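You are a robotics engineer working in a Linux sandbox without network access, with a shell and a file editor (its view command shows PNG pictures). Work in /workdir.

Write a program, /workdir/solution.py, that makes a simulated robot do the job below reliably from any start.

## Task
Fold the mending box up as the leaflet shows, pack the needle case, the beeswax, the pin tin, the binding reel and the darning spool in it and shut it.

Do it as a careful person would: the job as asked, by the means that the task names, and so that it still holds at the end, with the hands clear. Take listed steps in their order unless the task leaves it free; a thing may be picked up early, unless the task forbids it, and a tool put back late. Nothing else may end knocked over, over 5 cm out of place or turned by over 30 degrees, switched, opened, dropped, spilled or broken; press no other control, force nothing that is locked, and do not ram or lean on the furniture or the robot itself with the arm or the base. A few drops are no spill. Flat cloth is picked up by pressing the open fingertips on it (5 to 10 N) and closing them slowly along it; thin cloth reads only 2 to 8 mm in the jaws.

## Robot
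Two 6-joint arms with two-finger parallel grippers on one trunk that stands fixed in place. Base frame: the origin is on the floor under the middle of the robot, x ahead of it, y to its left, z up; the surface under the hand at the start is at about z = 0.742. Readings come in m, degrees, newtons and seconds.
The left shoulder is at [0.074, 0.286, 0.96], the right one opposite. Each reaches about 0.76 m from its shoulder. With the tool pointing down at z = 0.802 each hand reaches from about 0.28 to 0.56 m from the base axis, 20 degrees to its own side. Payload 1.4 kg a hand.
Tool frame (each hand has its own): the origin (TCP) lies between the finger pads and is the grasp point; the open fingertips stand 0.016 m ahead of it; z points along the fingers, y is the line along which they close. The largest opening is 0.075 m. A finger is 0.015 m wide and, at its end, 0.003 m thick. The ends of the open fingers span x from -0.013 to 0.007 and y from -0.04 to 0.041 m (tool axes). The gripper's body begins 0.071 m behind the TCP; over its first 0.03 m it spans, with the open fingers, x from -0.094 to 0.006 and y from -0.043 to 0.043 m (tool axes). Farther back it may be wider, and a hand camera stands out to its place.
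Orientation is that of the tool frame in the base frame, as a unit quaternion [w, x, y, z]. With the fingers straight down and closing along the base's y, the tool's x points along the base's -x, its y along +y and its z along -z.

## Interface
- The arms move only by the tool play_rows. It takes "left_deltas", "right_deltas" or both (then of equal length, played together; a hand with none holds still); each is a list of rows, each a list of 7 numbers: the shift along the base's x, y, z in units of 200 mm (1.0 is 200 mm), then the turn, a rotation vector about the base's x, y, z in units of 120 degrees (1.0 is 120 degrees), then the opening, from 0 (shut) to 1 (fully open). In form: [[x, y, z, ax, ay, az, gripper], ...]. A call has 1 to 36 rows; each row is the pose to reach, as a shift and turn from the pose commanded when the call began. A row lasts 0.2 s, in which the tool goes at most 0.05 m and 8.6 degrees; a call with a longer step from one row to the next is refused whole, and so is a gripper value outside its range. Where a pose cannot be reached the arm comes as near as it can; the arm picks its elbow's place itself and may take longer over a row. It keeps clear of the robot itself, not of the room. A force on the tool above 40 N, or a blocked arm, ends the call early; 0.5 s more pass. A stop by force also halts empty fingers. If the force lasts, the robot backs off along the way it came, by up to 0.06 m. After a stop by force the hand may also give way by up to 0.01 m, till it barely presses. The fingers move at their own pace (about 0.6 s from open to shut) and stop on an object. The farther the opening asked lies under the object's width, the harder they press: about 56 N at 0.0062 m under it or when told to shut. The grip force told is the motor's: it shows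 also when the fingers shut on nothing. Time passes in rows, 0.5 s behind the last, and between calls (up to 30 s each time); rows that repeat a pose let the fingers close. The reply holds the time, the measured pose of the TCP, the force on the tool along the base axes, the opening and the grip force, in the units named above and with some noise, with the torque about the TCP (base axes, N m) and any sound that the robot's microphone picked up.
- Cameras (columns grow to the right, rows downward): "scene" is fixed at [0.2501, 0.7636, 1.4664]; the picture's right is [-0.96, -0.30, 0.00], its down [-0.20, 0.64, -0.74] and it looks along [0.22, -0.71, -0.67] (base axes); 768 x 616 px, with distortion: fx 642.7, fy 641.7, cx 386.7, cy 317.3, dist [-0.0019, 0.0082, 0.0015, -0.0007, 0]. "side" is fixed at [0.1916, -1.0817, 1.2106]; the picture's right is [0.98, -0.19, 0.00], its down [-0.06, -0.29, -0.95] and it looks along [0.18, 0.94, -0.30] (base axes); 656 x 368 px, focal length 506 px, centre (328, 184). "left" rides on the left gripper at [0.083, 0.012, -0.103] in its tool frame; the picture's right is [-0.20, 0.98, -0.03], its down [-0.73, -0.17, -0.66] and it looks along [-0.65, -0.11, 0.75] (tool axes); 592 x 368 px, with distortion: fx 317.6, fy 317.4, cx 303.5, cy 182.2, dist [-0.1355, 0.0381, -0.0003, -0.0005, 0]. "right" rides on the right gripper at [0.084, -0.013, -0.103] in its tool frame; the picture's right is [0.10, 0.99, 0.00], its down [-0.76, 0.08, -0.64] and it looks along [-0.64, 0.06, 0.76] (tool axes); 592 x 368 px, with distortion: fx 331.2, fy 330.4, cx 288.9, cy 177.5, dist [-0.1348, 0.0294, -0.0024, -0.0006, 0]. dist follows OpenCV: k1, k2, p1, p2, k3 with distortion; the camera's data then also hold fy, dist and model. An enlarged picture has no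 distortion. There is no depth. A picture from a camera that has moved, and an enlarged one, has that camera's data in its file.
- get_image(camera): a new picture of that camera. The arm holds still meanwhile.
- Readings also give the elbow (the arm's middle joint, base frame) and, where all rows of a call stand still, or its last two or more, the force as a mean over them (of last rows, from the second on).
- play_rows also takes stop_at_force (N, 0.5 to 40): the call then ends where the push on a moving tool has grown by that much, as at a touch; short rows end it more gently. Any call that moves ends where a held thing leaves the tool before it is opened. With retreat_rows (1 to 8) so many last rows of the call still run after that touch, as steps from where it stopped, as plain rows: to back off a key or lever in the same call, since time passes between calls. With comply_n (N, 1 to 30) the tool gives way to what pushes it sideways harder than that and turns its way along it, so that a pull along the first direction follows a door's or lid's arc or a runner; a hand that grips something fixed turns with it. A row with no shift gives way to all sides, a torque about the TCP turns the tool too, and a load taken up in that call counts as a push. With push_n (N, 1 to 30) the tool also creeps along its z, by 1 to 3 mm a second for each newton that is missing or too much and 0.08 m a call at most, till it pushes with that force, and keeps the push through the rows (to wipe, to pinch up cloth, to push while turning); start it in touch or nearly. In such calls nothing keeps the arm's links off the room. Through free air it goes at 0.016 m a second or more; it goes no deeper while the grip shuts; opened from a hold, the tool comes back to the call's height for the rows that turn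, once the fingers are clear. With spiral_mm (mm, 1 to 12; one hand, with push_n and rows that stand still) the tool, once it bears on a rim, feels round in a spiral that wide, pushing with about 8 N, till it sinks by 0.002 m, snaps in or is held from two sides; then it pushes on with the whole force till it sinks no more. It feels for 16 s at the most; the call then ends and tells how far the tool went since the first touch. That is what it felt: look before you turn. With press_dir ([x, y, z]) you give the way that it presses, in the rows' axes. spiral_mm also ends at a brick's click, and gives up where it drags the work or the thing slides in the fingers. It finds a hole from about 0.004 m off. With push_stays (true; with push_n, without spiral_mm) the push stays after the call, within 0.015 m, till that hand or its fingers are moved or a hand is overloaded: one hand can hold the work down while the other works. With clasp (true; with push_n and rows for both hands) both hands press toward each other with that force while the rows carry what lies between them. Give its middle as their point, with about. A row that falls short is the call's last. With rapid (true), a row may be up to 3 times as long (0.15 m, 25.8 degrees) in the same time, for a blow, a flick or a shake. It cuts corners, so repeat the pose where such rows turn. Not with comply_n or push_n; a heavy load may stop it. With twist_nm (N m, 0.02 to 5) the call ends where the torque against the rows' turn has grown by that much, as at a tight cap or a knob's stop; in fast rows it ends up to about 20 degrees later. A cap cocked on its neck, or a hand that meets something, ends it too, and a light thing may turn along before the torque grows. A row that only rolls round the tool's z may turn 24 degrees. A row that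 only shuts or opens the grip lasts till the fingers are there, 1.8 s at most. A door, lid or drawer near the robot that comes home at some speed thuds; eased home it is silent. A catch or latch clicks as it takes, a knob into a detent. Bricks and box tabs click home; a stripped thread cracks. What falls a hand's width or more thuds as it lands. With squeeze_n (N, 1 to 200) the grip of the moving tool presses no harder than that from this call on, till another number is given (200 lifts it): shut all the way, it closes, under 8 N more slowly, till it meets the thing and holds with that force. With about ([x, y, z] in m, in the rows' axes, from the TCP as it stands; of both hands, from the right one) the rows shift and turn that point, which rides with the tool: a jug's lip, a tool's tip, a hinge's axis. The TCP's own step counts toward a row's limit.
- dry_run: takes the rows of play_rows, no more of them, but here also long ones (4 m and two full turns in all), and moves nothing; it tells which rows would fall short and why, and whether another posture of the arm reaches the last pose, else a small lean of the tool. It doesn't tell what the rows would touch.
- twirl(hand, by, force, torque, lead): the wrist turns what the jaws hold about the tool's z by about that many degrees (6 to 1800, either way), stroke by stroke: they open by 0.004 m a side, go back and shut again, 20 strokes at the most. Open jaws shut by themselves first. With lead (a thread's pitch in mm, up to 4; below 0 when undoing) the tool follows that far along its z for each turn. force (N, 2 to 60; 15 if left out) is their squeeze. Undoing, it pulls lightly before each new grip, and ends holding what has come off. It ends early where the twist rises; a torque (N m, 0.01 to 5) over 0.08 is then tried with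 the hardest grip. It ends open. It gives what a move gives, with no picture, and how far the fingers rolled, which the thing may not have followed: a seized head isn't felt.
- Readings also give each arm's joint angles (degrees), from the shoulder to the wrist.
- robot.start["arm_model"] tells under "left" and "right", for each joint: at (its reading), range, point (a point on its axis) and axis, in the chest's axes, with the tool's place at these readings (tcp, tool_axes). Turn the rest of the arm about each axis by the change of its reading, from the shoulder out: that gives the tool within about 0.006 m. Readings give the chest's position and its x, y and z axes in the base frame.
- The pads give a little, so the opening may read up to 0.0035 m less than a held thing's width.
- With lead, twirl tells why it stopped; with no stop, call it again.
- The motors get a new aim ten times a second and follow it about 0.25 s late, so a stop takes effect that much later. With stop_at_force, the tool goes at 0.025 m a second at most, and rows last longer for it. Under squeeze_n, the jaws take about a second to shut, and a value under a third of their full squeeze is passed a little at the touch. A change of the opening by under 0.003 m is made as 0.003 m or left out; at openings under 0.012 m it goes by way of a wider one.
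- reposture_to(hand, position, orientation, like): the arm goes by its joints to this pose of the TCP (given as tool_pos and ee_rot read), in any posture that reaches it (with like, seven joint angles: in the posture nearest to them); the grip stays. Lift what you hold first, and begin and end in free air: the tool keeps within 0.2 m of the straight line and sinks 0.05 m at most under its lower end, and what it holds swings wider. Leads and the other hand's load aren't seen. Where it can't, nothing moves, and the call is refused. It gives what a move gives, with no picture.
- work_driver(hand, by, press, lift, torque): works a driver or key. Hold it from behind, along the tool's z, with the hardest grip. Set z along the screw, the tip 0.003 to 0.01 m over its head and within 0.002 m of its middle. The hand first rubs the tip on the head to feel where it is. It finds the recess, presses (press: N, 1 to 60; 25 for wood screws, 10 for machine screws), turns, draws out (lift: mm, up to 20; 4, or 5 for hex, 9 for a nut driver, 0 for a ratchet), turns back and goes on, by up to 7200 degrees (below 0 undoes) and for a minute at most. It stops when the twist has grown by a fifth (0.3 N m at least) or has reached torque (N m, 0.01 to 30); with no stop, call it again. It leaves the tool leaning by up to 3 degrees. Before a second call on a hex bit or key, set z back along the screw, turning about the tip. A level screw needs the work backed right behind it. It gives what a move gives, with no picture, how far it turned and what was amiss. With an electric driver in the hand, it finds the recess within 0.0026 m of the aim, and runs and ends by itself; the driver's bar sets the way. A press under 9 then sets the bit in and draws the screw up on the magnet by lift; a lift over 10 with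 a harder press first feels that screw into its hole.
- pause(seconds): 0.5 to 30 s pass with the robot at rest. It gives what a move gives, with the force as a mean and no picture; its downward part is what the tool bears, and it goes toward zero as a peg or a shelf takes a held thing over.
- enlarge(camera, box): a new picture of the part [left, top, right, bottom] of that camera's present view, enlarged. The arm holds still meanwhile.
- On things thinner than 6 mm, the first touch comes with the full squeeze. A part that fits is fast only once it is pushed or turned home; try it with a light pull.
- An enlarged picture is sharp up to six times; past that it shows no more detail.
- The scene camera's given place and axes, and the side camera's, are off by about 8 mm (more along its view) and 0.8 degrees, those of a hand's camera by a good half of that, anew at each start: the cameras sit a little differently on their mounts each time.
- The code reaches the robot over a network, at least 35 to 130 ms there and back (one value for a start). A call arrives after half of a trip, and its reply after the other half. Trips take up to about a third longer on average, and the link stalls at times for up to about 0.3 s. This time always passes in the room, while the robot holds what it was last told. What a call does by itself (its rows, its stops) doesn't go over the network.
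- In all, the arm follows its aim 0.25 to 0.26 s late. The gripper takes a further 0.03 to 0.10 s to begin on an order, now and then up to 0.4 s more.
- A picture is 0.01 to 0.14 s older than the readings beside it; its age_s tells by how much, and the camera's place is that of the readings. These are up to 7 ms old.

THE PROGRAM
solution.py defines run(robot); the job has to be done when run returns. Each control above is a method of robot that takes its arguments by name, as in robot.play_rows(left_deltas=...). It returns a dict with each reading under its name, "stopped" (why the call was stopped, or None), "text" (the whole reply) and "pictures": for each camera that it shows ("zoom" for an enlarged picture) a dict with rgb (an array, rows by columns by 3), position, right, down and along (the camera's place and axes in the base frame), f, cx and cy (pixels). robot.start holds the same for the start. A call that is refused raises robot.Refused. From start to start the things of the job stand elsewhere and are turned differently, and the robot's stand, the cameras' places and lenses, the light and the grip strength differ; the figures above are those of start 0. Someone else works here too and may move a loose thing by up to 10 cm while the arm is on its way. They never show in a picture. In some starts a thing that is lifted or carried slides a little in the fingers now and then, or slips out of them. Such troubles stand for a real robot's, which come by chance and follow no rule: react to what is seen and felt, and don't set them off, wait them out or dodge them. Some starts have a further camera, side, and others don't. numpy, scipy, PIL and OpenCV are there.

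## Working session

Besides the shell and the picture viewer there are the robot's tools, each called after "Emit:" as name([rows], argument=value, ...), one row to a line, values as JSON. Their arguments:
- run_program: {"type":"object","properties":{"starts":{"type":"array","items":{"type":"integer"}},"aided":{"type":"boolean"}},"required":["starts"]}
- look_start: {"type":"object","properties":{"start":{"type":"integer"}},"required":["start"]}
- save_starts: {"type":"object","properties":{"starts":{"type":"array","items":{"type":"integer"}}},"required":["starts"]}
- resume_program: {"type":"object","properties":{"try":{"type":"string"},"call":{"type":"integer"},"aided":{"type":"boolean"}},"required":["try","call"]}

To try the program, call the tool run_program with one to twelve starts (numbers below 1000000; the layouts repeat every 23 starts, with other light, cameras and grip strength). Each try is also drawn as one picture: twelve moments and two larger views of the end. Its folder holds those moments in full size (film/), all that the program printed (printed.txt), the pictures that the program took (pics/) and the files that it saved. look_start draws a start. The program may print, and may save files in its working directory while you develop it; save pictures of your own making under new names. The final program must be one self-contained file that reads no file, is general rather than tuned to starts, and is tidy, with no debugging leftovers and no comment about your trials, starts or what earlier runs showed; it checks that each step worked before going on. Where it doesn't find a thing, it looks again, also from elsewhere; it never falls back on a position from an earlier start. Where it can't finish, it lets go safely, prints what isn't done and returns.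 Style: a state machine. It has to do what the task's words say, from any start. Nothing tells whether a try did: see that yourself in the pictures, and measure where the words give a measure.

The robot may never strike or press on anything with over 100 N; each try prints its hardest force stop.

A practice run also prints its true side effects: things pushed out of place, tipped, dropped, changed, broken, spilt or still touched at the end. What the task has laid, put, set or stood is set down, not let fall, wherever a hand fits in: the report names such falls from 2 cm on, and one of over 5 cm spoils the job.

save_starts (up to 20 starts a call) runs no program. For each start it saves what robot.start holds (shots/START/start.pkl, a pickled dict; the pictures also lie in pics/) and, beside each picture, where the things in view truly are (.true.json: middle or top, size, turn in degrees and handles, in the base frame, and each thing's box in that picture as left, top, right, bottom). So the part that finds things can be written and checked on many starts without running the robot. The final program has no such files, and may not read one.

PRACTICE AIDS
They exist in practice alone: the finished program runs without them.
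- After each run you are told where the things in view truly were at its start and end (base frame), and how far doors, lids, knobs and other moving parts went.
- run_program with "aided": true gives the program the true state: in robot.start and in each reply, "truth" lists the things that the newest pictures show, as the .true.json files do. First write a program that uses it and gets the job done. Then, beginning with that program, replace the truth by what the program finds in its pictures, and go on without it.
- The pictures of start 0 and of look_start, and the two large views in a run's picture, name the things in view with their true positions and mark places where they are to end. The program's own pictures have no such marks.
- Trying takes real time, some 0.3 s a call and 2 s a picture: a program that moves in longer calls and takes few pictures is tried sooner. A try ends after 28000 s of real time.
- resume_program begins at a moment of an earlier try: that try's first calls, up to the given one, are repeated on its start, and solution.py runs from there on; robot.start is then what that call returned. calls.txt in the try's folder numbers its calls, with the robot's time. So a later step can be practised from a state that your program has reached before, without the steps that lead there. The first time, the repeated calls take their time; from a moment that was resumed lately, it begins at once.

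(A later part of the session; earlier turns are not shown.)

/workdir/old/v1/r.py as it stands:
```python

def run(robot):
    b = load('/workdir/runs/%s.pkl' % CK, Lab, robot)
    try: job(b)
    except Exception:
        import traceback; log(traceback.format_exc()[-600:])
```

```bash
cd /workdir && grep -A14 "STUCK find" runs/057_start229/log.txt | cut -c1-220; grep -A14 "STUCK find" runs/057_start233/log.txt | cut -c1-220 | tail -6; cat lg.sh; cut -c1-210 runs/057_start236/log.txt | grep -v "    \." | sed -n 1,70p
```

```text
[59 96s] STUCK find the box Traceback (most recent call last):
  File "solution.py", line 2168, in run
    state.action()
    ~~~~~~~~~~~~^^
  File "solution.py", line 2211, in prepare
    shots = [shot for arm in self.arms for shot in self.calibrate(arm)]
                                                   ~~~~~~~~~~~~~~^^^^^
  File "solution.py", line 1231, in calibrate
    self.white[arm.side] = np.median([shot.card_colour(box) for _, shot, box, _ in sightings], 0)
                                      ~~~~~~~~~~~~~~~~^^^^^
  File "solution.py", line 321, in card_colour
    return np.percentile(sample(self.colour, self.project(P[self.shows(P, self.T)])), 60, axis=0)
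           ~~~~~~~~~~~~~^^^^^^^^^^^^^^^^^^^^^^^^^^^^^^^^^^^^^^^^^^^^^^^^^^^^^^^^^^^^^^^^^^^^^^^^^
    return _quantile_unchecked(
                                      ~~~~~~~~~~~~~~~~^^^^^
  File "solution.py", line 321, in card_colour
    return np.percentile(sample(self.colour, self.project(P[self.shows(P, self.T)])), 60, axis=0)
           ~~~~~~~~~~~~~^^^^^^^^^^^^^^^^^^^^^^^^^^^^^^^^^^^^^^^^^^^^^^^^^^^^^^^^^^^^^^^^^^^^^^^^^
    return _quantile_unchecked(
#!/bin/bash
# lg.sh rundir-glob from to : compact log between call numbers
awk -F'[][ ]' -v a=${2:-0} -v b=${3:-99999} '$2+0>=a && $2+0<=b' runs/$1*/log.txt | grep -v "SAVED st" | sed -E 's/ +/ /g; s/ [0-9]+s\]/]/' | cut -c1-${4:-170}
[3 5s] blank scene 441 0.99
[5 5s] register scene 454 1.0
[7 5s] register side 394 1.0
[38 58s] cal left 11 [0.58 0.54 0.39 0.69 0.72 0.67 0.58 0.76 1.61 1.26 1.18] [ 0.5   0.69 -0.02  6.   -0.76  2.09 -0.14 -1.05] [32.09  4.15 -5.84] [0.27 0.1  0.07] [-0.23  4.72 -5.47]
[62 106s] cal right 11 [0.94 0.88 0.86 0.81 0.64 1.13 0.95 0.8  1.29 0.28 0.74] [-0.29  1.41 -0.34 -3.24  0.75  0.08 -0.03 -1.15] [-10.44  -0.43   2.27] [-0.13  0.23  0.21] [-2.78 -1.93  6.55]
[75 122s] items 5
[75 122s] SAVED raise_side
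[78 145s] == ear_lift left ear=rearL flip=1 follow=0.35 1.0
[82 148s]   glance 758 1.00 ERR 1.3mm 0.0 
[96 171s]   survey (0.349 0.244 -100) rearL=23 821 0.99 ERR 0.4mm 0.4 
[96 171s] place [  0.3    0.24 -85.33] 0.66 2.83 0.05
[96 171s] == towing left ear=rearL tilt=0 flip=-1 1.0
[100 178s]   glance 852 0.99 ERR 0.2mm 0.4 
[111 194s]   survey (0.301 0.239 -85)  682 0.98 ERR 1.2mm 0.5 
[111 194s] == side_fold left ear=rearL twist=36 skew=-5 flip=-1 angle=85 backward=0 0.8
[115 198s]   glance 763 0.96 ERR 0.8mm 0.5 
[129 216s]   survey (0.305 0.219 -80) sideL=37 rearL=24 661 0.98 rearL ERR 0.2mm 0.3 
[131 225s]   survey (0.305 0.219 -80) sideL=37 rearL=24 817 0.95 inner ERR 0.2mm 0.3 
[133 234s]   survey (0.304 0.219 -80) sideL=37 rearL=24 935 0.96 inner ERR 0.2mm 0.3 
[135 246s]   survey (0.304 0.219 -80) sideL=37 rearL=24 1060 0.96 ERR 0.4mm 0.3 
[135 246s] == side_fold left ear=rearL twist=0 skew=-5 flip=-1 angle=152 backward=12 0.93
[139 259s]   glance 739 0.98 ERR 0.6mm 0.3 
[156 290s]   survey (0.308 0.219 -80) sideL=86 rearL=2 724 0.97 ERR 0.4mm 0.2 
[156 290s] place [  0.34   0.2  -57.03] 0.64 4.15 0.04
[156 290s] == carrying left panel=sideL along=40 twist=0 skew=0 flip=-1 1.0
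[160 301s]   glance 782 0.96 ERR 0.5mm 0.2 
[174 317s]   survey (0.340 0.200 -57)  793 0.96 ERR 0.6mm 0.6 
[177 328s] == ear_lift left ear=rearR flip=-1 follow=0.35 0.84
[181 331s]   glance 670 0.93 ERR 1.4mm 0.7 
[196 354s]   survey (0.340 0.200 -57) rearR=0 799 0.97 ERR 0.6mm 0.7 
[199 366s] == ear_lift left ear=rearR flip=-1 follow=0.35 0.83
[203 370s]   glance 602 0.84 ERR 0.8mm 0.7 
[218 394s]   survey (0.340 0.200 -57) rearR=0 794 0.96 ERR 0.6mm 0.7 
[221 405s] == ear_lift left ear=rearR flip=-1 follow=0.35 0.83
[225 409s]   glance 606 0.84 ERR 0.5mm 0.7 
[240 432s]   survey (0.340 0.200 -57) rearR=0 797 0.97 ERR 0.6mm 0.7 
[243 444s] == ear_lift left ear=rearR flip=-1 follow=0.35 0.83
[247 447s]   glance 672 0.93 ERR 1.3mm 0.7 
[262 470s]   survey (0.340 0.200 -57) rearR=0 793 0.96 ERR 0.6mm 0.7 
[265 482s] == ear_lift left ear=rearR flip=-1 follow=0.35 0.83
[269 486s]   glance 671 0.93 ERR 1.2mm 0.7 
[281 506s]   survey (0.340 0.200 -57) rearR=0 793 0.96 ERR 0.7mm 0.7 
[284 518s] == ear_lift left ear=rearR flip=-1 follow=0.35 0.83
[288 522s]   glance 650 0.93 ERR 1.6mm 0.7 
[302 544s]   survey (0.340 0.200 -57) rearR=0 797 0.97 ERR 0.7mm 0.7 
[305 556s] == ear_lift left ear=rearR flip=-1 follow=0.35 0.83
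[309 560s]   glance 682 0.93 ERR 1.5mm 0.7 
[324 583s]   survey (0.340 0.200 -57) rearR=0 793 0.96 ERR 0.7mm 0.7 
[327 594s] == ear_lift left ear=rearR flip=-1 follow=0.35 0.83
[331 598s]   glance 590 0.83 ERR 0.8mm 0.7 
[346 621s]   survey (0.340 0.200 -57) rearR=0 795 0.96 ERR 0.7mm 0.7 
[349 633s] == ear_lift left ear=rearR flip=-1 follow=0.35 0.83
[353 636s]   glance 659 0.92 ERR 1.3mm 0.7 
[368 660s]   survey (0.340 0.200 -57) rearR=0 791 0.96 ERR 0.7mm 0.7 
[371 672s] == ear_lift left ear=rearR flip=-1 follow=0.35 0.83
[375 675s]   glance 672 0.93 ERR 1.4mm 0.7 
[390 699s]   survey (0.340 0.200 -57) rearR=0 793 0.96 ERR 0.7mm 0.7 
[393 710s] == ear_lift left ear=rearR flip=-1 follow=0.35 0.83
[397 714s]   glance 654 0.93 ERR 1.7mm 0.7 
[410 736s]   survey (0.340 0.200 -57) rearR=0 798 0.97 ERR 0.7mm 0.7 
[413 747s] == ear_lift left ear=rearR flip=-1 follow=0.35 0.83
[417 751s]   glance 673 0.92 ERR 1.0mm 0.7 
[432 774s]   survey (0.340 0.200 -57) rearR=0 793 0.96 ERR 0.6mm 0.7 
[435 786s] == ear_lift left ear=rearR flip=-1 follow=0.35 0.83
[439 789s]   glance 672 0.93 ERR 1.1mm 0.7 
[454 813s]   survey (0.340 0.200 -57) rearR=0 795 0.96 ERR 0.6mm 0.7 
[455 813s] END | TRUE [0.333, 0.202, 0.74] -57.0 0 earL=-8.4 rearL=3.4 sideL=86.1
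```

```bash
cd /workdir && cat src/watch.py
```

```text
# ---------------------------------------------------------------------------------------------
# Looking: calibration on the flat blank, then keeping track of the carton and the items
# ---------------------------------------------------------------------------------------------


class Watcher(Bench):
    def all_balls(self):
        return np.vstack([arm.balls(arm.q, arm.width) for arm in self.arms])

    def hand_shot(self, arm):
        pic = self.robot.get_image(camera=arm.side)['pictures'][arm.side]
        return Shot(pic, arm.camera(arm.q), self.all_balls(), (0.25 * DEG, MM), self.white.get(arm.side))

    def fixed_shot(self, camera, points=None):
        """A fixed camera's picture, enlarged round the points if there are any."""
        view = self.fixed[camera]
        if points is None:
            pic = self.robot.get_image(camera=camera)['pictures'][camera]
        else:
            U, size = np.nan_to_num(view.project(points)), vec(view.w, view.h)
            half = size * np.clip(((np.ptp(U, axis=0) + 30) / size).max(), 0.2, 0.95) / 2
            middle = np.clip((U.max(0) + U.min(0)) / 2, half, size - half)
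            pic = self.robot.enlarge(camera=camera, box=[int(v) for v in (*(middle - half), *(middle + half))])['pictures']['zoom']
        return Shot(pic, view.T, self.all_balls(), (0.05 * DEG, MM), self.white.get(camera))

    def register(self, camera):
        """Find a fixed camera's true pose from the flat blank. Tells whether it sees enough of it."""
        for points in (None, self.box.outline()):
            shot = self.fixed_shot(camera, points)
            shot.slack = np.repeat((0.8 * DEG, 20 * MM), 3)
            if points is None:
                shot.T = shot.swing_onto(self.box, 3)
            _, (self.fixed[camera].T,), found, _ = fit(self.box, [shot])
        count, part = share(found)
        log('register', camera, count, part)  #D
        if count > 100 and part > 0.7:
            self.white[camera] = shot.card_colour(self.box)
        return camera in self.white

    def find_blank(self):
        """Find the flat blank, and with it the table's height and the fixed cameras' true poses."""
        for _ in PARKING:
            self.park(*self.arms)
            for camera in sorted(self.fixed):
                shot = self.fixed_shot(camera)
                shot.slack = np.repeat((0.8 * DEG, 8 * MM), 3)
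                box, _, found, _ = fit(search_blank(shot, self.table), [shot], place=(0, 0, 0.1, 0.03, 0.03, 0.008), radii=(8, 6, 4, 3, 2))
                count, part = share(found)
                log('blank', camera, count, part)  #D
                if count > 120 and part > 0.7:
                    self.box, self.table = box, box.T[2, 3] - THICK / 2
                    self.fixed = {name: view for name, view in self.fixed.items() if self.register(name)}
                    return
            for arm in self.arms:
                arm.parking.append(arm.parking.pop(0))
        raise Stuck('the flat box is nowhere to be seen')

    def refind_blank(self):
        """Follow the flat blank with a fixed camera; returns how far it has moved."""
        before = self.box
        shot = self.fixed_shot(min(self.fixed), before.outline())
        box, _, found, _ = fit(before, [shot], place=(0, 0, 0.1, 0.03, 0.03, 0), radii=(14, 8, 5, 3, 2))
        if share(found)[1] < 0.8:
            shot = self.fixed_shot(min(self.fixed))
            box, _, found, _ = fit(search_blank(shot, before.T[2, 3]), [shot], place=(0, 0, 0.1, 0.03, 0.03, 0))
        if share(found)[0] < 60 or share(found)[1] < 0.65:
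            return None
        self.box = box
        return np.linalg.norm(box.outline() - before.outline(), axis=1).max()

    def telling_postures(self, arm, count):
        """Postures whose pictures of the blank together tell most about the arm's errors."""
        lens, nudges, offers = Shot(self.lenses[arm.side]), np.diag(ERROR_SPREAD) * 0.01, []
        lens.dark[:] = 0
        back = inv(self.box.T)
        tries = self.random.uniform(vec(-35, 0, 40, -15, 50, -110), vec(85, 80, 140, 82, 130, 110), (60000, 6)) * DEG
        others = self.other(arm).balls(self.other(arm).goal, OPEN)
        for q, T in zip(tries, arm.chain(tries)[0]):
            x, y, z = apply(back, T[:3, 3])
            short = np.linalg.norm((T[:3, 3] - arm.base)[:2]) - np.linalg.norm((self.box.T[:3, 3] - arm.base)[:2])
            if not 0.075 < z < 0.2 or T[2, 2] > -0.6 or math.hypot(x, y) > 0.27 or short > 0.09:
                continue
            lens.balls = arm.balls(q, OPEN)
            index, flat, U, n, _ = lens.edges(self.box, arm.camera(q))
            if len(U) < 130 or min(self.room(arm, lens.balls), ball_gap(lens.balls, others)) < 0.03:
                continue
            P, tip = self.box.carry(index, flat), apply(arm.true_chain(q)[0], TIP)
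            J = np.nan_to_num([((lens.project(P, arm.camera(q, arm.errors + d)) - U) * n).sum(1) * 100 for d in nudges])
            K = np.array([apply(arm.true_chain(q, arm.errors + d)[0], TIP) - tip for d in nudges])
            offers.append((q, J @ J.T / 30, K @ K.T))
            if len(offers) == 120:
                break
        if len(offers) < count:
            raise Stuck('the %s camera gets no good view of the box' % arm.side)
        known, weight, chosen = np.eye(len(nudges)), sum(o[2] for o in offers), []
        for _ in range(count):
            q, gain, _ = offers.pop(int(np.argmin([np.trace(np.linalg.solve(known + o[1], weight)) for o in offers])))
            known = known + gain
            chosen.append(q)
        return sorted(chosen, key=lambda q: q[5])

    def sight(self, arm, q):
        """Go to a posture and find the blank's edges in the hand camera's picture."""
        self.travel(arm, q, OPEN)
        shot = self.hand_shot(arm)
        shot.slack = np.repeat((3 * DEG, 15 * MM), 3)
        shot.T = shot.swing_onto(self.box, 8)
        found, = fit(self.box, [shot], radii=(12, 8, 5, 3, 2)).found
        count, part = share([found])
        if count > 60 and part > 0.75:
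            return arm.q.copy(), shot, self.box, {key: value[found['good']][::2] for key, value in found.items()}

    def calibrate(self, arm):
        """Find the errors of an arm's readings and of its camera's mount, with the blank as the target. Gives the shots."""
        def misses(x, sightings):
            return [shot.misses(box, arm.camera(q, ERROR_USUAL + x * ERROR_SPREAD), found) for q, shot, box, found in sightings]

        def solve(sightings):
            x = least_squares(lambda x: np.r_[np.concatenate(misses(x, sightings)) / 3, x], np.zeros(len(ERROR_USUAL))).x
            return x, np.array([np.sqrt((r ** 2).mean()) for r in misses(x, sightings)])

        sightings = []
        for count in (11, 8, 8):
            for q in self.telling_postures(arm, count):
                seen = self.sight(arm, q)
                if seen is None or solve(sightings + [seen])[1].max() > 1.5:
                    self.refind_blank()
                    seen = self.sight(arm, q)
                if seen:
                    x, rms = solve(sightings + [seen])
                    if rms.max() < 2:
                        sightings.append(seen)
                        arm.errors = ERROR_USUAL + x * ERROR_SPREAD
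            self.park(arm)
            if (self.refind_blank() or 0) > 2 * MM:
                sightings, arm.errors = [], ERROR_USUAL.copy()
            if len(sightings) >= 9:
                log('cal', arm.side, len(sightings), rms, arm.errors[:8] / DEG, arm.errors[8:11] / MM, arm.errors[11:14] / DEG, arm.errors[14:17] / MM)  #D
                self.white[arm.side] = np.median([shot.card_colour(box) for _, shot, box, _ in sightings], 0)
                for q, shot, box, _ in sightings:
                    shot.T, shot.white = arm.camera(q), shot.card_colour(box)
                return [shot for _, shot, _, _ in sightings]
        raise Stuck('the %s arm could not be calibrated' % arm.side)

    def view_from(self, point, distance, bearing=None):
        """A list with a hand camera's shot of the point, or an empty one where neither hand can see it."""
        for arm in sorted(self.arms, key=lambda arm: np.linalg.norm(arm.base - point - (0 if bearing is None else 0.2 * level_axes(bearing)[0]))):
            self.park(self.other(arm))
            q = self.vantage(arm, point, distance, bearing)
            if q is not None:
                self.travel(arm, q, OPEN)
                return [self.hand_shot(arm)]
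        return []

    def views_of(self, points, margin):
        around = points[:, None] + margin * np.vstack([np.eye(3), -np.eye(3)[:2]])
        return [self.fixed_shot(camera, around.reshape(-1, 3)) for camera in self.fixed]

    def map_ground(self, shots):
        self.ground = Ground(self.box, shots)
        self.spot_items(KINDS, shots)
        self.ground.mark_board(self.items.values())

    def level(self, point):
        """The height of whatever an item at this point would stand on; None where there can be none."""
        if self.contains(point):
            return self.table + THICK
        if lookup(self.ground.edge, point) > 0 and min(np.linalg.norm((point - arm.base)[:2]) for arm in self.arms) < 0.75:
            return self.table + BOARD * (lookup(self.ground.taken, point) < 0.008)

    def spot_items(self, names, shots):
        """Look for these items in the shots; returns the names of those that are not there."""
        missing = []
        for name in names:
            known = [self.items[name]] if name in self.items else self.items.values()
            item = find_item(name, shots, self.table, self.level, np.mean([k.T[:3, 3] for k in known], 0) if known else None)
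            item = check_item(self, name, item, shots)  #D
            if item:
                self.items[name] = item
            else:
                missing.append(name)
        self.mind()
        return missing

    def seek_items(self, names):
        """Look for these items from one place after another; returns the names of those that stay unseen."""
        self.park(*self.arms)
        last = np.array([item.T[:3, 3] for name, item in self.items.items() if name in names or len(self.items) < len(KINDS)] or [vec(0.45, -0.1, self.table)])
        names = self.spot_items(names, self.views_of(last, 0.11))
        for point, distance, bearing in ((None, 0.22, None), (None, 0.3, math.pi), (self.box.at(0, 0), 0.28, None), (vec(0.4, 0, self.table), 0.4, None)):
            for name in list(names)[:None if point is None else 1]:
                if name in names:
                    there = self.items[name].T[:3, 3] if name in self.items else last.mean(0)
                    names = self.spot_items(names, self.view_from(there if point is None else point, distance, bearing))
        return names

    def survey(self, *worked):
        """Find the carton with the arms out of the way, looking from more sides while it or a crease just worked is in doubt."""
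        self.park(*self.arms)
        guess, extra = self.box, []
        shots = self.views_of(guess.outline(), 0.04)
        for bearing, reach, turn in ((None, 0.14, 40), (-2.0, 0.14, 40), (2.0, 0.2, 180), (math.pi, 0, 0), (None, 0, 0)):
            result = find_carton(guess, shots + extra, 0.032, 12, worked)
            if share(result.found)[1] < 0.7 and reach:
                wide = self.views_of(guess.outline(), reach) + extra
                moved = search_place(guess, wide, reach, turn)
                if np.dot(apart(moved.T, result.box.T), (1, 0.1)) > 0.01 and credit(moved, wide).sum() > credit(guess.placed(result.box.T), wide).sum():
                    guess, shots = moved, self.views_of(moved.outline(), 0.04)
                    result = find_carton(guess, shots + extra, 0.012, 4, worked)
            count, part = share(result.found)
            unsure = [name for name in result.box.loose if in_doubt(result, shots + extra, name, name in worked)]
            check_box(self, result, shots + extra, guess, worked, unsure)  #D
            if count > 120 and part > 0.7 and result.doubt['floor'] < 1.5 and not unsure or len(extra) == 4:
                break
            extra += self.view_from(result.box.outline()[EDGE_OF == NAMES.index(unsure[0])].mean(0) if unsure else result.box.at(0, 40), 0.28, bearing)
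        if count < 80 or part < 0.5:
            raise Stuck('the box is not to be made out')
        self.adopt(result.box)
        mend_box(self)  #D

    def glance(self, *arms):
        """Make sure, with the hands at the work, that the carton has stayed where it was."""
        shots = self.views_of(self.box.outline(), 0.02) + [self.hand_shot(arm) for arm in arms]
        result = fit(self.box, shots, (0, 0, 0.02, 0.003, 0.003, 0), dict.fromkeys(NAMES[1:], 0.5), (6, 4, 3, 2))
        count, part = share(result.found)
        check_box(self, result, shots, self.box, 'glance', [])  #D
        if count > 50 and part > 0.55:
            self.adopt(result.box)
        elif sum(len(f['good']) for f in result.found) > 100 and part < 0.45:
            raise Stuck('the box has been moved')
```

```bash
cd /workdir && ./lg.sh 057_start236 78 96; ./lg.sh 057_start236 174 220; sed -n 1,95p src/ways.py
```

```text
[78] == ear_lift left ear=rearL flip=1 follow=0.35 1.0
[82] glance 758 1.00 ERR 1.3mm 0.0 
[89] . lift err [ 2.76 -19.01 -9.4 ] F 3.5 w 30.0 rearL=23/68
[96] survey (0.349 0.244 -100) rearL=23 821 0.99 ERR 0.4mm 0.4 
[96] place [ 0.3 0.24 -85.33] 0.66 2.83 0.05
[96] == towing left ear=rearL tilt=0 flip=-1 1.0
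[174] survey (0.340 0.200 -57) 793 0.96 ERR 0.6mm 0.6 
[177] == ear_lift left ear=rearR flip=-1 follow=0.35 0.84
[181] glance 670 0.93 ERR 1.4mm 0.7 
[189] . lift err [ -6.68 -13.48 -11.96] F 3.5 w 30.0 rearR=0/68
[196] survey (0.340 0.200 -57) rearR=0 799 0.97 ERR 0.6mm 0.7 
[199] == ear_lift left ear=rearR flip=-1 follow=0.35 0.83
[203] glance 602 0.84 ERR 0.8mm 0.7 
[211] . lift err [-10.29 -11.44 -12.45] F 3.5 w 30.0 rearR=0/68
[218] survey (0.340 0.200 -57) rearR=0 794 0.96 ERR 0.6mm 0.7 


# ---------------------------------------------------------------------------------------------
# Ways to work the carton. Each gives the hand's stations for one choice of grip and posture.
# ---------------------------------------------------------------------------------------------

Station = namedtuple('Station', 'phase T gap box touch push', defaults=((), np.zeros(3)))
BLADE = np.array([(x, y, 16 - back) for back in np.arange(0.3, 50) for x in (5.5, 0, -6.5 - 0.7 * back) for y in (0, 3 + back / 7)]) * MM


def choices(**values):
    return [dict(zip(values, row)) for row in itertools.product(*values.values())]


def hand_of(name):
    return 1 if name.endswith('R') else -1


def blade(T, gap, fingers=(1, -1)):
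    """Points on the edges of the fingers."""
    return apply(T, np.vstack([(BLADE + (0, gap / 2, 0)) * (1, finger, 1) for finger in fingers]))


def touching(T, points, box, panel):
    """The tool moved square to a panel till the first of its points meets the outer face, and that spot of the panel."""
    local = apply(inv(box.frame[panel]), points)
    local = local[within(PANELS[panel]['outline'], local)]
    spot = local[local[:, 2].argmax()]
    return shifted(T, box.along(0, 0, -THICK / 2 - spot[2], panel)), spot / MM


def gripping(box, panel, spot, inward, skew, flip):
    """Tool pose that holds a panel by its faces, with the fingertips at this spot."""
    z = rot(UP * skew * DEG) @ vec(*inward, 0)
    return tip_at(box.frame[panel][:3, :3] @ np.column_stack([flip * np.cross(UP, z), flip * UP, z]), box.at(*spot, 0, panel))


def rocked(box, crease, angle):
    """The whole carton tipped over the front or back edge of its floor."""
    return box.placed(box.T @ turn_about(PANELS[crease]['hinge'], PANELS[crease]['axis'], -angle * DEG))


def ear_lift(box, ear, flip, follow):
    """One finger bears on the end of a flat ear and takes it up by friction."""
    end, inward = (-130, box.along(0, 1)) if ear.startswith('ear') else (124, box.along(0, -1))
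    gap, x = 0.03, hand_of(ear) * (110 if end < 0 else 113)
    R = aimed(-UP + 0.14 * inward, flip * box.along(1, 0))
    pad = TIP - vec(0, gap / 2, 0) * np.sign(R[:, 1] @ inward)

    def at(state, ahead, up=0.0):
        turn = state.frame[ear][:3, :3] @ box.T[:3, :3].T
        turned = rot(rotvec(turn) * follow) @ R
        return pose(turned, state.at(x, end, -1.1, ear) + turn @ inward * ahead + UP * up - turned @ pad), gap, state

    flat = box.bent(**{ear: 0})
    near = NAMES
    way = [Station('over', *at(flat, -0.005, 0.03)), Station('near', *at(flat, -0.005, 0.009)),
           Station('meet', *at(flat, -0.005), near), Station('meet', *at(flat, 0), near, -4 * UP),
           Station('meet', *at(flat, 0.001), near, 3.5 * inward - 4 * UP)]
    for angle in (10, 22, 36, 52, 68):
        state = box.bent(**{ear: angle})
        way.append(Station('lift', *at(state, 0.001), [ear], 3.5 * state.along(0, -np.sign(end), 0, ear)))
    away = shifted(way[-1].T, 0.02 * UP - 0.01 * inward)
    return way + [Station('leave', away, gap, box.bent(**{ear: 32})), Station('leave', shifted(away, 0.02 * UP), gap, box.bent(**{ear: 32}))], 0


def straddling(box, panel, T, spot, gap, run):
    """Stations that bring the open fingers round a panel and shut them, and by how much they rub it on the way."""
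    T = tip_at(T[:3, :3], box.at(*spot, 0, panel))
    normal = box.along(0, 0, 1, panel)
    inward = unit(T[:3, 2] - normal * (normal @ T[:3, 2]))
    T = shifted(T, 0.009 * (T[:3, 2] - inward))
    T = shifted(T, UP * max(0, box.T[2, 3] - 0.5 * MM - blade(T, gap)[:, 2].min()))
    rub = 0
    for finger in (1, -1):
        local = apply(inv(box.frame[panel]), blade(T, gap, [finger]))
        rub = (THICK / 2 - local[within(PANELS[panel]['outline'], local), 2] * np.sign(finger * T[:3, 1] @ normal)).max(initial=rub)
    near = shifted(T, 2 * MM * UP - run * inward)
    return [Station('over', backed(near, 0.025), gap, box), Station('near', near, gap, box),
            Station('meet', T, gap, box, [panel]), Station('grip', T, 0.0, box, [panel])], rub


def releasing(station, run):
    return [station._replace(phase='open', gap=0.024), station._replace(phase='leave', gap=0.024, T=backed(station.T, run))]


def side_fold(box, ear, twist, skew, flip, angle, backward=0):
    """Take a raised ear by its faces, and with it swing the side wall up to this angle. Past upright the ear is bent back."""
    side, m = PANELS[ear]['parent'], hand_of(ear)
    end = -1 if ear.startswith('ear') else 1
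    spot = (m * 115, end * 104 - 2)

    def held(phase, wall, bend):
        state = box.bent(**{side: wall, ear: bend})
        return Station(phase, gripping(state, ear, spot, (-m, 0), m * end * skew, flip), 0.0, state, [ear, side])
```

```bash
cd /workdir && cat src/plan.py; sed -n 177,196p runs/057_start236/calls.txt | cut -c1-260
```

```text
class Repertoire:
    """All the ways of one step, as arrays, with what each leaves between the hand and the carton."""

    def __init__(self, box, step):
        made = [(option, *step.script(box, **option)) for option in step.options]
        made = [m for m in made if m[2] < 1]
        self.box, self.step, self.options, self.cost = box, step, [m[0] for m in made], np.array([m[2] for m in made])
        self.ways = [m[1] for m in made]
        self.T, self.gap, self.push = (np.array([[getattr(s, field) for s in way] for way in self.ways]) for field in ('T', 'gap', 'push'))
        self.known = {}

    def hand_ease(self, arm, k):
        """1 or more where the hand has ample room beside the carton and over the table; 0 where it has none."""
        if (arm, k) not in self.known:
            B = arm.hand_balls(self.T[k], self.gap[k])
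            gaps = panel_gaps(np.array([s.box.stack for s in self.ways[k]]), B)
            gaps[:, :FINGERS] += np.array([[name in s.touch for name in NAMES] for s in self.ways[k]])[:, None]
            gaps = np.minimum(gaps.min(2), B[..., 2] - B[..., 3] - self.box.T[2, 3] + (np.arange(B.shape[1]) < PADS) * 0.008)
            self.known[arm, k] = min(gaps[:, :PADS].min() / 0.003, gaps[:, PADS:].min() / 0.012)
        return self.known[arm, k]

    def raised(self, k):
        """Where the carton's edges swing up high in one of the ways."""
        if k not in self.known:
            P = np.array([s.box.outline()[::5] for s in self.ways[k]])
            self.known[k] = P[P[..., 2] > np.maximum(P[0, :, 2] + 0.01, self.box.T[2, 3] + 0.05)]
        return self.known[k]


PLACES = np.moveaxis(np.mgrid[0.22:0.55:0.02, 0:0.45:0.02, -217.5:76:7.5], 0, -1)
Plan = namedtuple('Plan', 'merit arm step option pin swept')


class Planner(Watcher):
    """Chooses an arm and a way for a step, and a place where the other hand can hold the carton down meanwhile."""

    setbacks = 0

    def offers(self, stock, M, arm, least):
        """The ways that an arm can take with the carton moved by M, the likeliest first. Setbacks shuffle them, so that tries differ."""
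        reached = arm.reach(M @ stock.T)
        leaned = reached + arm.lean(reached, stock.push @ M[:3, :3].T)
        eases = np.minimum(np.minimum(arm.spare(reached), arm.spare(leaned)).min(1) / (10 * DEG), 1)
        eases *= 1 - min(0.15 * self.setbacks, 0.5) * np.random.default_rng((self.setbacks, len(arm.side))).random(len(eases))
        smooth = np.abs(np.diff(reached, axis=1)).max((1, 2)) < 70 * DEG
        for k in sorted(np.where((eases > 0.25) & smooth)[0], key=lambda k: stock.cost[k] - eases[k]):
            bound, ease, Q, sent = eases[k] - stock.cost[k], eases[k], reached[k], leaned[k]
            if bound < least:
                return
            ease = min(ease, stock.hand_ease(arm, k), 1)
            if ease > max(0.25, least + stock.cost[k]):
                B = np.array([arm.balls(q, stock.gap[k]) for q in (Q, sent)])
                links, P = B[0, :, :LINKS], apply(M, stock.raised(k))
                low = min(panel_gaps(M @ np.array([s.box.stack for s in stock.ways[k]]), links).min(), (links[..., 2] - links[..., 3]).min() - self.table)
                swing = np.minimum(P[:, 0] - 0.14, lookup(self.ground.tall, P)).min(initial=1)
                ease = min(ease, min(self.room(arm, B[0]).min() - 0.01, self.own_room(arm, B[1]).min() - 0.01, low, swing) / 0.02)
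                if ease > max(0.25, least + stock.cost[k]):
                    yield bound, ease, k, np.concatenate(B)

    def pins(self, arm, box, force, spots):
        """Postures in which shut fingertips can press the carton down, the room they have, and their balls."""
        rows = np.array(list(itertools.product(range(len(spots)), (0, 20, 35, 50), (-35, 0, 35), (-100, -50, 0, 50, 100))))
        P = apply(box.T, np.c_[spots, np.full(len(spots), 1.5)] * MM)[rows[:, 0]]
        yaw = np.arctan2(*(P - arm.base)[:, 1::-1].T)
        T = arm.chain(np.c_[-arm.mirror * yaw, 0 * yaw, 0 * yaw, (rows[:, 1:] * (-1, 1, 1) + (180, 90, 0)) * DEG])[0]
        T[:, :3, 3] = P - T[:, :3, :3] @ TIP - UP * ((blade(np.eye(4), 0) - TIP) @ T[:, 2, :3].T).min(0)[:, None]
        Q, above = arm.reach(T), arm.reach(pose(p=0.04 * UP) @ T)
        sent = Q + arm.lean(Q, -force * UP)
        ease = np.min([arm.spare(q) / (10 * DEG) for q in (Q, sent, above)] + [2.4 - 1.7 * np.abs((sent - Q) / MOST_LEAN).max(1)], 0)
        T, Q, sent, ease = (a[ease > 0.25] for a in (T, Q, sent, ease))
        B = np.stack([arm.balls(Q, 0.0), arm.balls(sent, 0.0)], 1)
        if len(B):
            gaps = panel_gaps(box.stack, B[:, 0])
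            gaps[:, LINKS:LINKS + PADS, 0] = 1
            room = np.minimum(self.room(arm, B[:, 0]), self.own_room(arm, B[:, 1]))
            ease = np.min([ease, (room - 0.01) / 0.02, gaps.min((1, 2)) / 0.016 - 0.15, 1.3 * -T[:, 2, 2] - 0.2], 0)
        best = np.argsort(-ease)[:(ease > 0.25).sum()]
        return T[best], ease[best], B[best]

    def plan(self, stock, M=np.eye(4), least=-1.0, enough=9.0, arms=None, avoid=None):
        """The best plan, or None. Its merit is over `least`; the search ends at one that has `enough`."""
        best = None
        for arm in (arms or self.arms) if stock.ways else ():
            pins = None
            for bound, ease, k, B in itertools.islice(self.offers(stock, M, arm, least), 8 if stock.step.pin else None):
                if best and best.merit >= min(bound, enough):
                    break
                pin, swept = None, bulk(B[::2]).reshape(-1, 4)
                if avoid is not None:
                    ease = min(ease, (ball_gap(swept, avoid) - 0.008) / 0.025)
                if stock.step.pin:
                    pins = T, pin_ease, P = pins or self.pins(self.other(arm), stock.box.placed(M @ stock.box.T), *stock.step.pin)
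                    between = ball_gap(bulk(P).reshape(len(P), -1, 4), swept) if len(T) else -np.ones(1)
                    if between.max() < -0.06:
                        break
                    likely = np.argsort(-np.minimum(pin_ease, between / 0.03))[:4]
                    both = np.minimum(pin_ease[likely], (ball_gap(P[likely], B.reshape(-1, 4)).min(1) - 0.012) / 0.025)
                    ease, pin = min(ease, both.max()), T[likely[both.argmax()]]
                if ease > 0.25 and ease - stock.cost[k] > least:
                    least = ease - stock.cost[k]
                    best = Plan(least, arm, stock.step, stock.options[k], pin, swept)
        return best

    def duet(self, lead, seconds, *terms):
        """Plans for one arm to take the lead, and the other one the rest while it keeps clear of the first; or None."""
        firsts = filter(None, (self.plan(lead, *terms, arms=[arm]) for arm in self.arms))
        return best_team([first] + [self.plan(stock, *terms, arms=[self.other(first.arm)], avoid=first.swept) for stock in seconds] for first in firsts)

    def elbow_room(self, places):
        """For each place, how far the carton would be from what stands about, and its tray from the table's edge."""
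        def spread(local):
            x, y = level_axes(places[..., 2] * DEG)
            return places[..., None, :] * (1, 1, 0) + local[:, :1] * x[..., None, :] + local[:, 1:2] * y[..., None, :]

        local = apply(inv(self.box.T), self.box.outline()[::5])
        P, loose = spread(local), [np.linalg.norm(CELLS - item.T[:2, 3], axis=2) - 0.03 for item in self.loose_items()]
        tiers = np.minimum.accumulate([self.ground.tall - 0.01, np.min([self.ground.tall] + loose, 0), self.ground.board])
        about = np.select([local[:, 2] > 0.055, local[:, 2] > 0.02], [lookup(tier, P) for tier in tiers[:2]], lookup(tiers[2], P))
        room = np.minimum(about, P[..., 0] - np.where(local[:, 2] > 0.03, 0.14, 0.08)).min(-1)
        return np.minimum(room, lookup(self.ground.edge, spread(np.array(mirrored((0.07, -0.1), (0.07, 0.1))))).min(-1) + 0.02)

    def better_place(self, team_at, turning):
        """A route for the carton to a place where the work is easy. `team_at(M, least, enough)` gives the plans for it moved by M."""
        here = vec(*self.box.T[:2, 3], wrap(heading(self.box.T) + 1.2) / DEG - 1.2 / DEG)
        node = start = np.unravel_index(np.linalg.norm((PLACES - here) / (0.02, 0.02, 7.5), axis=3).argmin(), PLACES.shape[:3])
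        places = PLACES + (here - PLACES[start]) * (0, 0, 1)
        room = np.where(turning | (np.arange(places.shape[2]) == start[2]), self.elbow_room(places), -1)
        toll = np.maximum(0.025 - room, 0) ** 2 * 8000
        effort, hop = np.full(room.shape, 1e6), np.linalg.norm(np.mgrid[-1:2, -1:2, -1:2], axis=0)
        effort[start] = 0
        for _ in range(70):
            effort = np.minimum(effort, ndimage.grey_erosion(effort, structure=-hop, mode='nearest') + toll)
        best, likely = -0.8, np.argwhere((room > 0.018) & (np.indices(room.shape)[:2] % (1 + turning) == 0).all(0))
        for k in sorted(map(tuple, likely), key=lambda k: effort[k]):
            least, merit = max(best + 0.015 * effort[k] + 0.05, -0.1), 0.7
            for turn in (0, -4, 4):
                team = least < merit and team_at(self.place(places[k] + (0, 0, turn)) @ inv(self.box.T), least, merit)
                merit = min(merit, worth(team))
            if merit > least:
                best, node = merit - 0.015 * effort[k], k
        log('place', places[node], best, effort[node], room[node])  #D
        route = []
        while node != start:
            route.append(places[node])
            around = [tuple(np.clip(np.add(node, d), 0, np.subtract(room.shape, 1))) for d in itertools.product((-1, 0, 1), repeat=3)]
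            node = min((k for k in around if k != node), key=lambda k: effort[k] + math.dist(k, node))
        route = np.array([here] + route[::-1])
        route[1:-1] = (route[:-2] + route[1:-1] + route[2:]) / 3
        return [self.place(p) for p in route[:0:-2][::-1]]

    def place(self, where):
        return pose(rot(UP * where[2] * DEG), (*where[:2], self.table + THICK / 2))


def worth(team):
    return min(plan.merit for plan in team) if team and all(team) else -9


def best_team(teams):
    return max((team for team in teams if worth(team) > -9), key=worth, default=None)


def bulk(B):
    """The few balls that make up most of an arm."""
    return B[..., np.r_[5:LINKS, LINKS + PADS:B.shape[-2]:4, LINKS, -7, -6], :]
177 327.8 s play_rows
178 331.4 s play_rows
179 331.5 s enlarge
180 331.6 s enlarge
181 331.7 s get_image
182 333.3 s play_rows
183 334.1 s play_rows
184 334.9 s play_rows
185 335.7 s play_rows
186 336.4 s play_rows
187 338.0 s play_rows
188 340.0 s play_rows
189 340.1 s get_image
190 341.5 s play_rows
191 345.0 s play_rows
192 347.4 s play_rows
193 348.6 s play_rows
194 354.4 s play_rows
195 354.5 s enlarge
196 354.7 s enlarge
```

```bash
cd /workdir && cat src/debug.py | cut -c1-260; cat src/r.py src/k.py; ls runs/057_start236 | head -20
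```

```text
import pickle, time as _time
np.set_printoptions(linewidth=200, suppress=True, precision=2)
class Spy:
    """dev wrapper: counts calls, keeps truth"""
    def __init__(s, robot):
        s.r = robot; s.start = robot.start; s.Refused = robot.Refused; s.n = 0; s.truth = {}; s.last = None; s.clock = 0
    def __getattr__(s, name):
        def f(**kw):
            s.n += 1
            r = getattr(s.r, name)(**kw); s.last = r; s.clock = r.get('clock', s.clock)
            if name in ('play_rows', 'pause'): s.truth = {}
            elif 'truth' in r: s.truth.update({t['name'].replace('mending box ', ''): t for t in r['truth']})
            odd = [l for l in r['text'].splitlines() if not l.startswith(('left_', 'right_', 'clock', 'chest', 'taken', 'stops so far')) and 'joints allow' not in l and 'times; it' not in l]
            if odd: log('  REPLY', odd)
            return r
        return f
SPY = None
def log(*a):
    with open('log.txt', 'a') as f: print('[%d %.0fs]' % (SPY.n, SPY.clock) if SPY else '', *[round(float(x), 2) if isinstance(x, (float, np.floating)) else x for x in a], file=f)
def spy(robot):
    global SPY
    SPY = Spy(robot); return SPY
TRUE = {'left side': 'sideL', 'right side': 'sideR', 'left front ear': 'earL', 'right front ear': 'earR', 'left back ear': 'rearL', 'right back ear': 'rearR', 'front wall': 'front', 'wall top': 'top', 'inner wall': 'inner', 'back wall': 'back', 'lid': 'lid', '
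def true_angles(): return {TRUE[k]: t['now'] for k, t in SPY.truth.items() if k in TRUE}
def tell(*a):
    b = SPY.truth.get('mending box', {})
    log(*a, '| TRUE', b.get('centre'), b.get('yaw'), b.get('tilt'), ' '.join('%s=%g' % kv for kv in sorted(true_angles().items()) if kv[1]))
def plain(o):
    if isinstance(o, dict): return {k: plain(v) for k, v in o.items()}
    if isinstance(o, (list, tuple)): return (list if isinstance(o, list) else tuple)(plain(v) for v in o)
    if isinstance(o, Arm): return {'__arm': o.side}
    if type(o).__name__ in ('Carton', 'View', 'Shot', 'Item', 'Ground'): return {'__c': type(o).__name__, 'd': plain({k: v for k, v in o.__dict__.items() if k not in ('colour', 'pale', 'dark', 'grain')})}
    return o
def unplain(o, arms):
    if isinstance(o, dict):
        if '__arm' in o: return arms[o['__arm']]
        if '__c' in o:
            c = globals()[o['__c']]; x = c.__new__(c); x.__dict__.update(unplain(o['d'], arms)); return x
        return {k: unplain(v, arms) for k, v in o.items()}
    if isinstance(o, (list, tuple)): return type(o)(unplain(v, arms) for v in o)
    return o
def save(b, name):
    d = plain({k: v for k, v in b.__dict__.items() if k != 'robot'})
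    pickle.dump((d, {a.side: a.__dict__ for a in b.arms}, SPY.n), open('ck_%s.pkl' % name, 'wb')); log('SAVED', name)
def load(path, cls, robot=None):
    d, ad, n = pickle.load(open(path, 'rb')); arms = {}
    for k, v in ad.items(): arms[k] = Arm.__new__(Arm); arms[k].__dict__.update({'push': np.zeros(3), **v})
    b = cls.__new__(cls); b.__dict__.update(unplain(d, arms))
    b.tries = Counter(b.tries)
    if robot: b.robot = spy(robot); SPY.n = n
    return b
def local(b, P): return apply(inv(b.box.T), P) / MM

MEND = False
def true_pose(t): return pose(rot(UP * t['yaw'] * DEG), t['centre'])
def true_box(b):
    if 'mending box' not in SPY.truth or not hasattr(b, 'off'): return None
    T = b.off @ true_pose(SPY.truth['mending box']); T[2, 3] = b.box.T[2, 3]
    return Carton(T, {**b.box.angles, **true_angles()})
def jpeg(shots):
    out = plain(shots)
    for s in out: s['d']['rgb'] = cv2.imencode('.webp', s['d']['rgb'], [cv2.IMWRITE_WEBP_QUALITY, 101])[1]
    return out
def check_box(b, r, shots, guess, worked, unsure):
    t = true_box(b); e = ''
    if t: e = 'ERR %.1fmm %.1f ' % tuple(np.divide(apart(t.T, r.box.T), (MM, DEG))) + ' '.join('%s%+.0f' % (k, r.box[k] - v) for k, v in true_angles().items() if abs(r.box[k] - v) > 4) + ' tilt' * (SPY.truth['mending box'].get('tilt', 0) > 1)
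    log('  ' + (worked if isinstance(worked, str) else 'survey (%.3f %.3f %.0f) ' % (*r.box.T[:2, 3], heading(r.box.T) / DEG) + ' '.join('%s=%.0f' % (k, r.box[k]) for k in worked)), '%d %.2f' % share(r.found), *unsure, e)
    pickle.dump(dict(plain(dict(true=t, known=list(true_angles()), guess=guess, worked=worked, got=r.box)), shots=jpeg(shots)), open('look_%04d.pkl' % SPY.n, 'wb'))
def mend_box(b):
    t = true_box(b)
    if t and MEND and (apart(t.T, b.box.T)[0] > .006 or any(abs(b.box[k] - v) > 9 for k, v in true_angles().items() if k not in ('top', 'inner'))): log('MENDED'); b.box = t
def check_item(b, name, item, shots):
    t = SPY.truth.get(name)
    if hasattr(b, 'off'):
        e = (item.T[:3, 3] + UP * item.size[2] / 2 - apply(b.off, t['centre'])) / MM if t and item else np.zeros(3)
        if not item or np.abs(e).max() > 5:
            log('  item', name, item and item.note, e); pickle.dump(dict(plain(dict(true=t, box=b.box, table=b.table)), shots=jpeg(shots)), open('item_%04d.pkl' % SPY.n, 'wb'))
    return item
def show_ground(b, shots):
    s = b.fixed_shot(min(b.fixed)); g = b.ground
    if 'mending box' in SPY.truth: b.off = b.box.T @ inv(true_pose(SPY.truth['mending box']))
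    im = sample(s.rgb, s.project(np.dstack([CELLS, 0 * CELLS[..., 0] + b.table]))) // 2
    im[g.edge < 0, 2] += 100; im[g.board < 0, 1] += 100; im[g.tall < 0, 0] += 120; cv2.imwrite('ground.png', im[::-1, ::-1, ::-1])
    pickle.dump(dict(plain(dict(box=b.box, items=b.items, truth=SPY.truth)), shots=jpeg(shots + [s])), open('ground.pkl', 'wb')); log('items', len(b.items))
def trace(b, arm, s):
    if not hasattr(b, 'off'): return
    b.robot.get_image(camera=min(b.fixed))
    log('    .', s.phase, 'err', (arm.tip - apply(arm.aim, TIP)) @ b.box.T[:3, :3] / MM, 'F %.1f w %.1f' % (np.linalg.norm(arm.push), arm.width / MM), *[('pin', np.round((o.tip - apply(o.aim, TIP)) @ b.box.T[:3, :3] / MM).tolist()) for o in [b.other(arm)] if s
        ' '.join('%s=%.0f/%.0f' % (k, v, s.box[k]) for k, v in sorted(true_angles().items()) if abs(v - b.box[k]) > 4 or abs(v - s.box[k]) > 4))
def final(b):
    b.robot.get_image(camera='scene'); tell('END')

def run(robot):
    load(CK, Job, robot).run()
CK='/workdir/runs/044_start95/ck_lock_front.pkl'
calls.txt
ck_raise_side.pkl
film
film.png
ground.pkl
ground.png
log.txt
look_0082.pkl
look_0096.pkl
look_0100.pkl
look_0111.pkl
look_0115.pkl
look_0129.pkl
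look_0131.pkl
look_0133.pkl
look_0135.pkl
look_0139.pkl
look_0156.pkl
look_0160.pkl
look_0174.pkl
```

```bash
cd /workdir && sed -n '/^class Rig/,$p' src/arm.py
```

```text
class Rig:
    """Moves one or both arms along paths of joint readings."""

    def __init__(self, robot):
        self.robot = robot
        self.left, self.right = self.arms = [Arm(side, robot.start) for side in ('left', 'right')]
        self.clicks = 0
        self.source = None  # while an item is held: the arm, and the way by which it was picked up

    def other(self, arm):
        return self.right if arm is self.left else self.left

    def take(self, reply):
        for arm in self.arms:
            arm.read(reply)
        self.clicks += sum(line.count('click') for line in reply['text'].splitlines() if 'heard' in line)
        return reply

    def play(self, tracks, speed=0.15, spin=35, **options):
        """tracks: for each arm equally many (joint readings, opening, push); speed in m/s, spin in degrees/s."""
        keys = {arm: np.array([np.r_[key] for key in [(arm.goal, arm.gap, arm.push)] + track]) for arm, track in tracks.items()}
        spans = []
        for arm, K in keys.items():
            P = [arm.chain(k[:6])[0] for k in K]
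            halfway = [arm.chain(k[:6])[0] for k in (K[1:] + K[:-1]) / 2]
            steps = 2.1 * np.array([np.maximum(apart(a, m), apart(m, b)) for a, m, b in zip(P, halfway, P[1:])])
            change = np.abs(np.diff(K, axis=0))
            spans += [steps[:, 0] / speed, steps[:, 1] / DEG / spin, change[:, :6].max(1) / DEG / 45,
                      change[:, 6] / min(0.1, 2 * speed), change[:, 7:].max(1) / 12]
        clock = np.r_[0, np.cumsum(np.max(spans, 0) + 1e-6)]
        times = np.linspace(0, clock[-1], int(clock[-1] / 0.2) + 2)[1:]
        for part in np.array_split(times, (len(times) + 33) // 34):
            self.send({arm: np.array([np.interp(part, clock, k) for k in K.T]).T for arm, K in keys.items()}, options)

    def send(self, steps, options):
        """Play the steps. Card that parts from a finger ends a call, which is no reason not to go on."""
        for _ in range(5):
            sent = {arm: self.rows(arm, S) for arm, S in steps.items()}
            reply = self.take(self.robot.play_rows(**{arm.side + '_deltas': [row for row, _ in rows] for arm, rows in sent.items()}, **options))
            short = dict(re.findall(r'(left|right) hand out of reach\D*(\d+)', reply['text']))
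            if short and not reply['stopped']:
                last = min(map(int, short.values())) - 1
                for arm, S in steps.items():
                    arm.command, arm.goal, arm.gap, arm.push = sent[arm][last][1], S[last, :6], S[last, 6], S[last, 7:]
                    if arm.side in short:
                        arm.restart()
                raise Stuck('the %s hand fell short' % min(short))
            if not reply['stopped']:
                return
            parted = re.search(r'row (\d+).*held thing', reply['stopped'])
            if self.source or not parted:
                break
            for arm in self.arms:
                S = steps.get(arm, np.r_[arm.goal, arm.gap, arm.push][None])
                arm.command, steps[arm] = arm.reading.copy(), np.vstack([S[int(parted[1]):], S[-1], S[-1]])
            count = max(map(len, steps.values()))
            steps = {arm: np.resize(S, (count, S.shape[1])) for arm, S in steps.items()}
        for arm in self.arms:
            arm.restart()
        raise Stuck('the move was cut short: %s' % reply['stopped'])

    @staticmethod
    def rows(arm, steps):
        """Rows for play_rows and their poses, leading each joint by the angle that friction and the push hold it back."""
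        rows, first = [], arm.command
        for step in steps:
            arm.slip = np.clip(arm.slip + (step[:6] - arm.goal) / (0.2 * DEG), -1, 1)
            arm.goal, arm.gap, arm.push = step[:6], step[6], step[7:]
            lean = arm.lean(arm.goal, arm.push)
            T = shifted(arm.chain(arm.goal + arm.slip * FRICTION + lean / max(1, np.abs(lean / MOST_LEAN).max()))[0], arm.bias)
            far, turn = apart(arm.command, T)
            arm.command = T = blend(arm.command, T, 1 / max(1, far / 0.049, turn / DEG / 8.5))
            row = np.r_[(T[:3, 3] - first[:3, 3]) / 0.2, rotvec(T[:3, :3] @ first[:3, :3].T) / DEG / 120, np.clip(arm.gap / OPEN, 0, 1)]
            rows.append((row.tolist(), T))
        return rows

    def trace(self, paths):
        """Joint tracks for straight moves through (tool pose, opening, push) stations."""
        paths = {arm: [(arm.aim, arm.gap, arm.push)] + list(path) for arm, path in paths.items()}
        tracks = {arm: [(arm.goal,)] for arm in paths}
        for i in range(1, len(next(iter(paths.values())))):
            far, turn = np.max([apart(path[i - 1][0], path[i][0]) for path in paths.values()], 0)
            count = int(max(far / 0.012, turn / DEG / 5)) + 1
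            for arm, path in paths.items():
                (A, a, f), (B, b, g) = path[i - 1], path[i]
                for t in np.arange(1, count + 1) / count:
                    q = arm.reach(blend(A, B, t))
                    if arm.spare(q) < 0:
                        raise Stuck('the %s hand cannot reach' % arm.side)
                    tracks[arm].append((q, a + t * (b - a), f + t * (g - f)))
        return {arm: track[1:] for arm, track in tracks.items()}

    def follow(self, paths, speed=0.1, **options):
        self.play(self.trace(paths), speed, **options)

    def move(self, arm, *poses, gap=None, push=np.zeros(3), speed=0.1, **options):
        self.follow({arm: [(T, arm.gap if gap is None else gap, push) for T in poses or [arm.aim]]}, speed, **options)

    def settle(self, *arms, within=0.7 * MM, free=None):
        """Nudge the hands until they stand where they were sent. `free` gives the directions in which a hand in touch can move."""
        axes = {arm: np.array((free or {}).get(arm, np.eye(3))) for arm in arms}
        for gain in (0.8, 0.7, 0.6, 0.6):
            off = {arm: axes[arm] @ (apply(arm.aim, TIP) - arm.tip) @ axes[arm] for arm in arms}
            off = {arm: d for arm, d in off.items() if np.linalg.norm(d) > within}
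            if not off:
                return
            for arm, d in off.items():
                arm.bias = np.clip(arm.bias + gain * d, -0.015, 0.015)
            self.play({arm: [(arm.goal, arm.gap, arm.push)] for arm in off})
```

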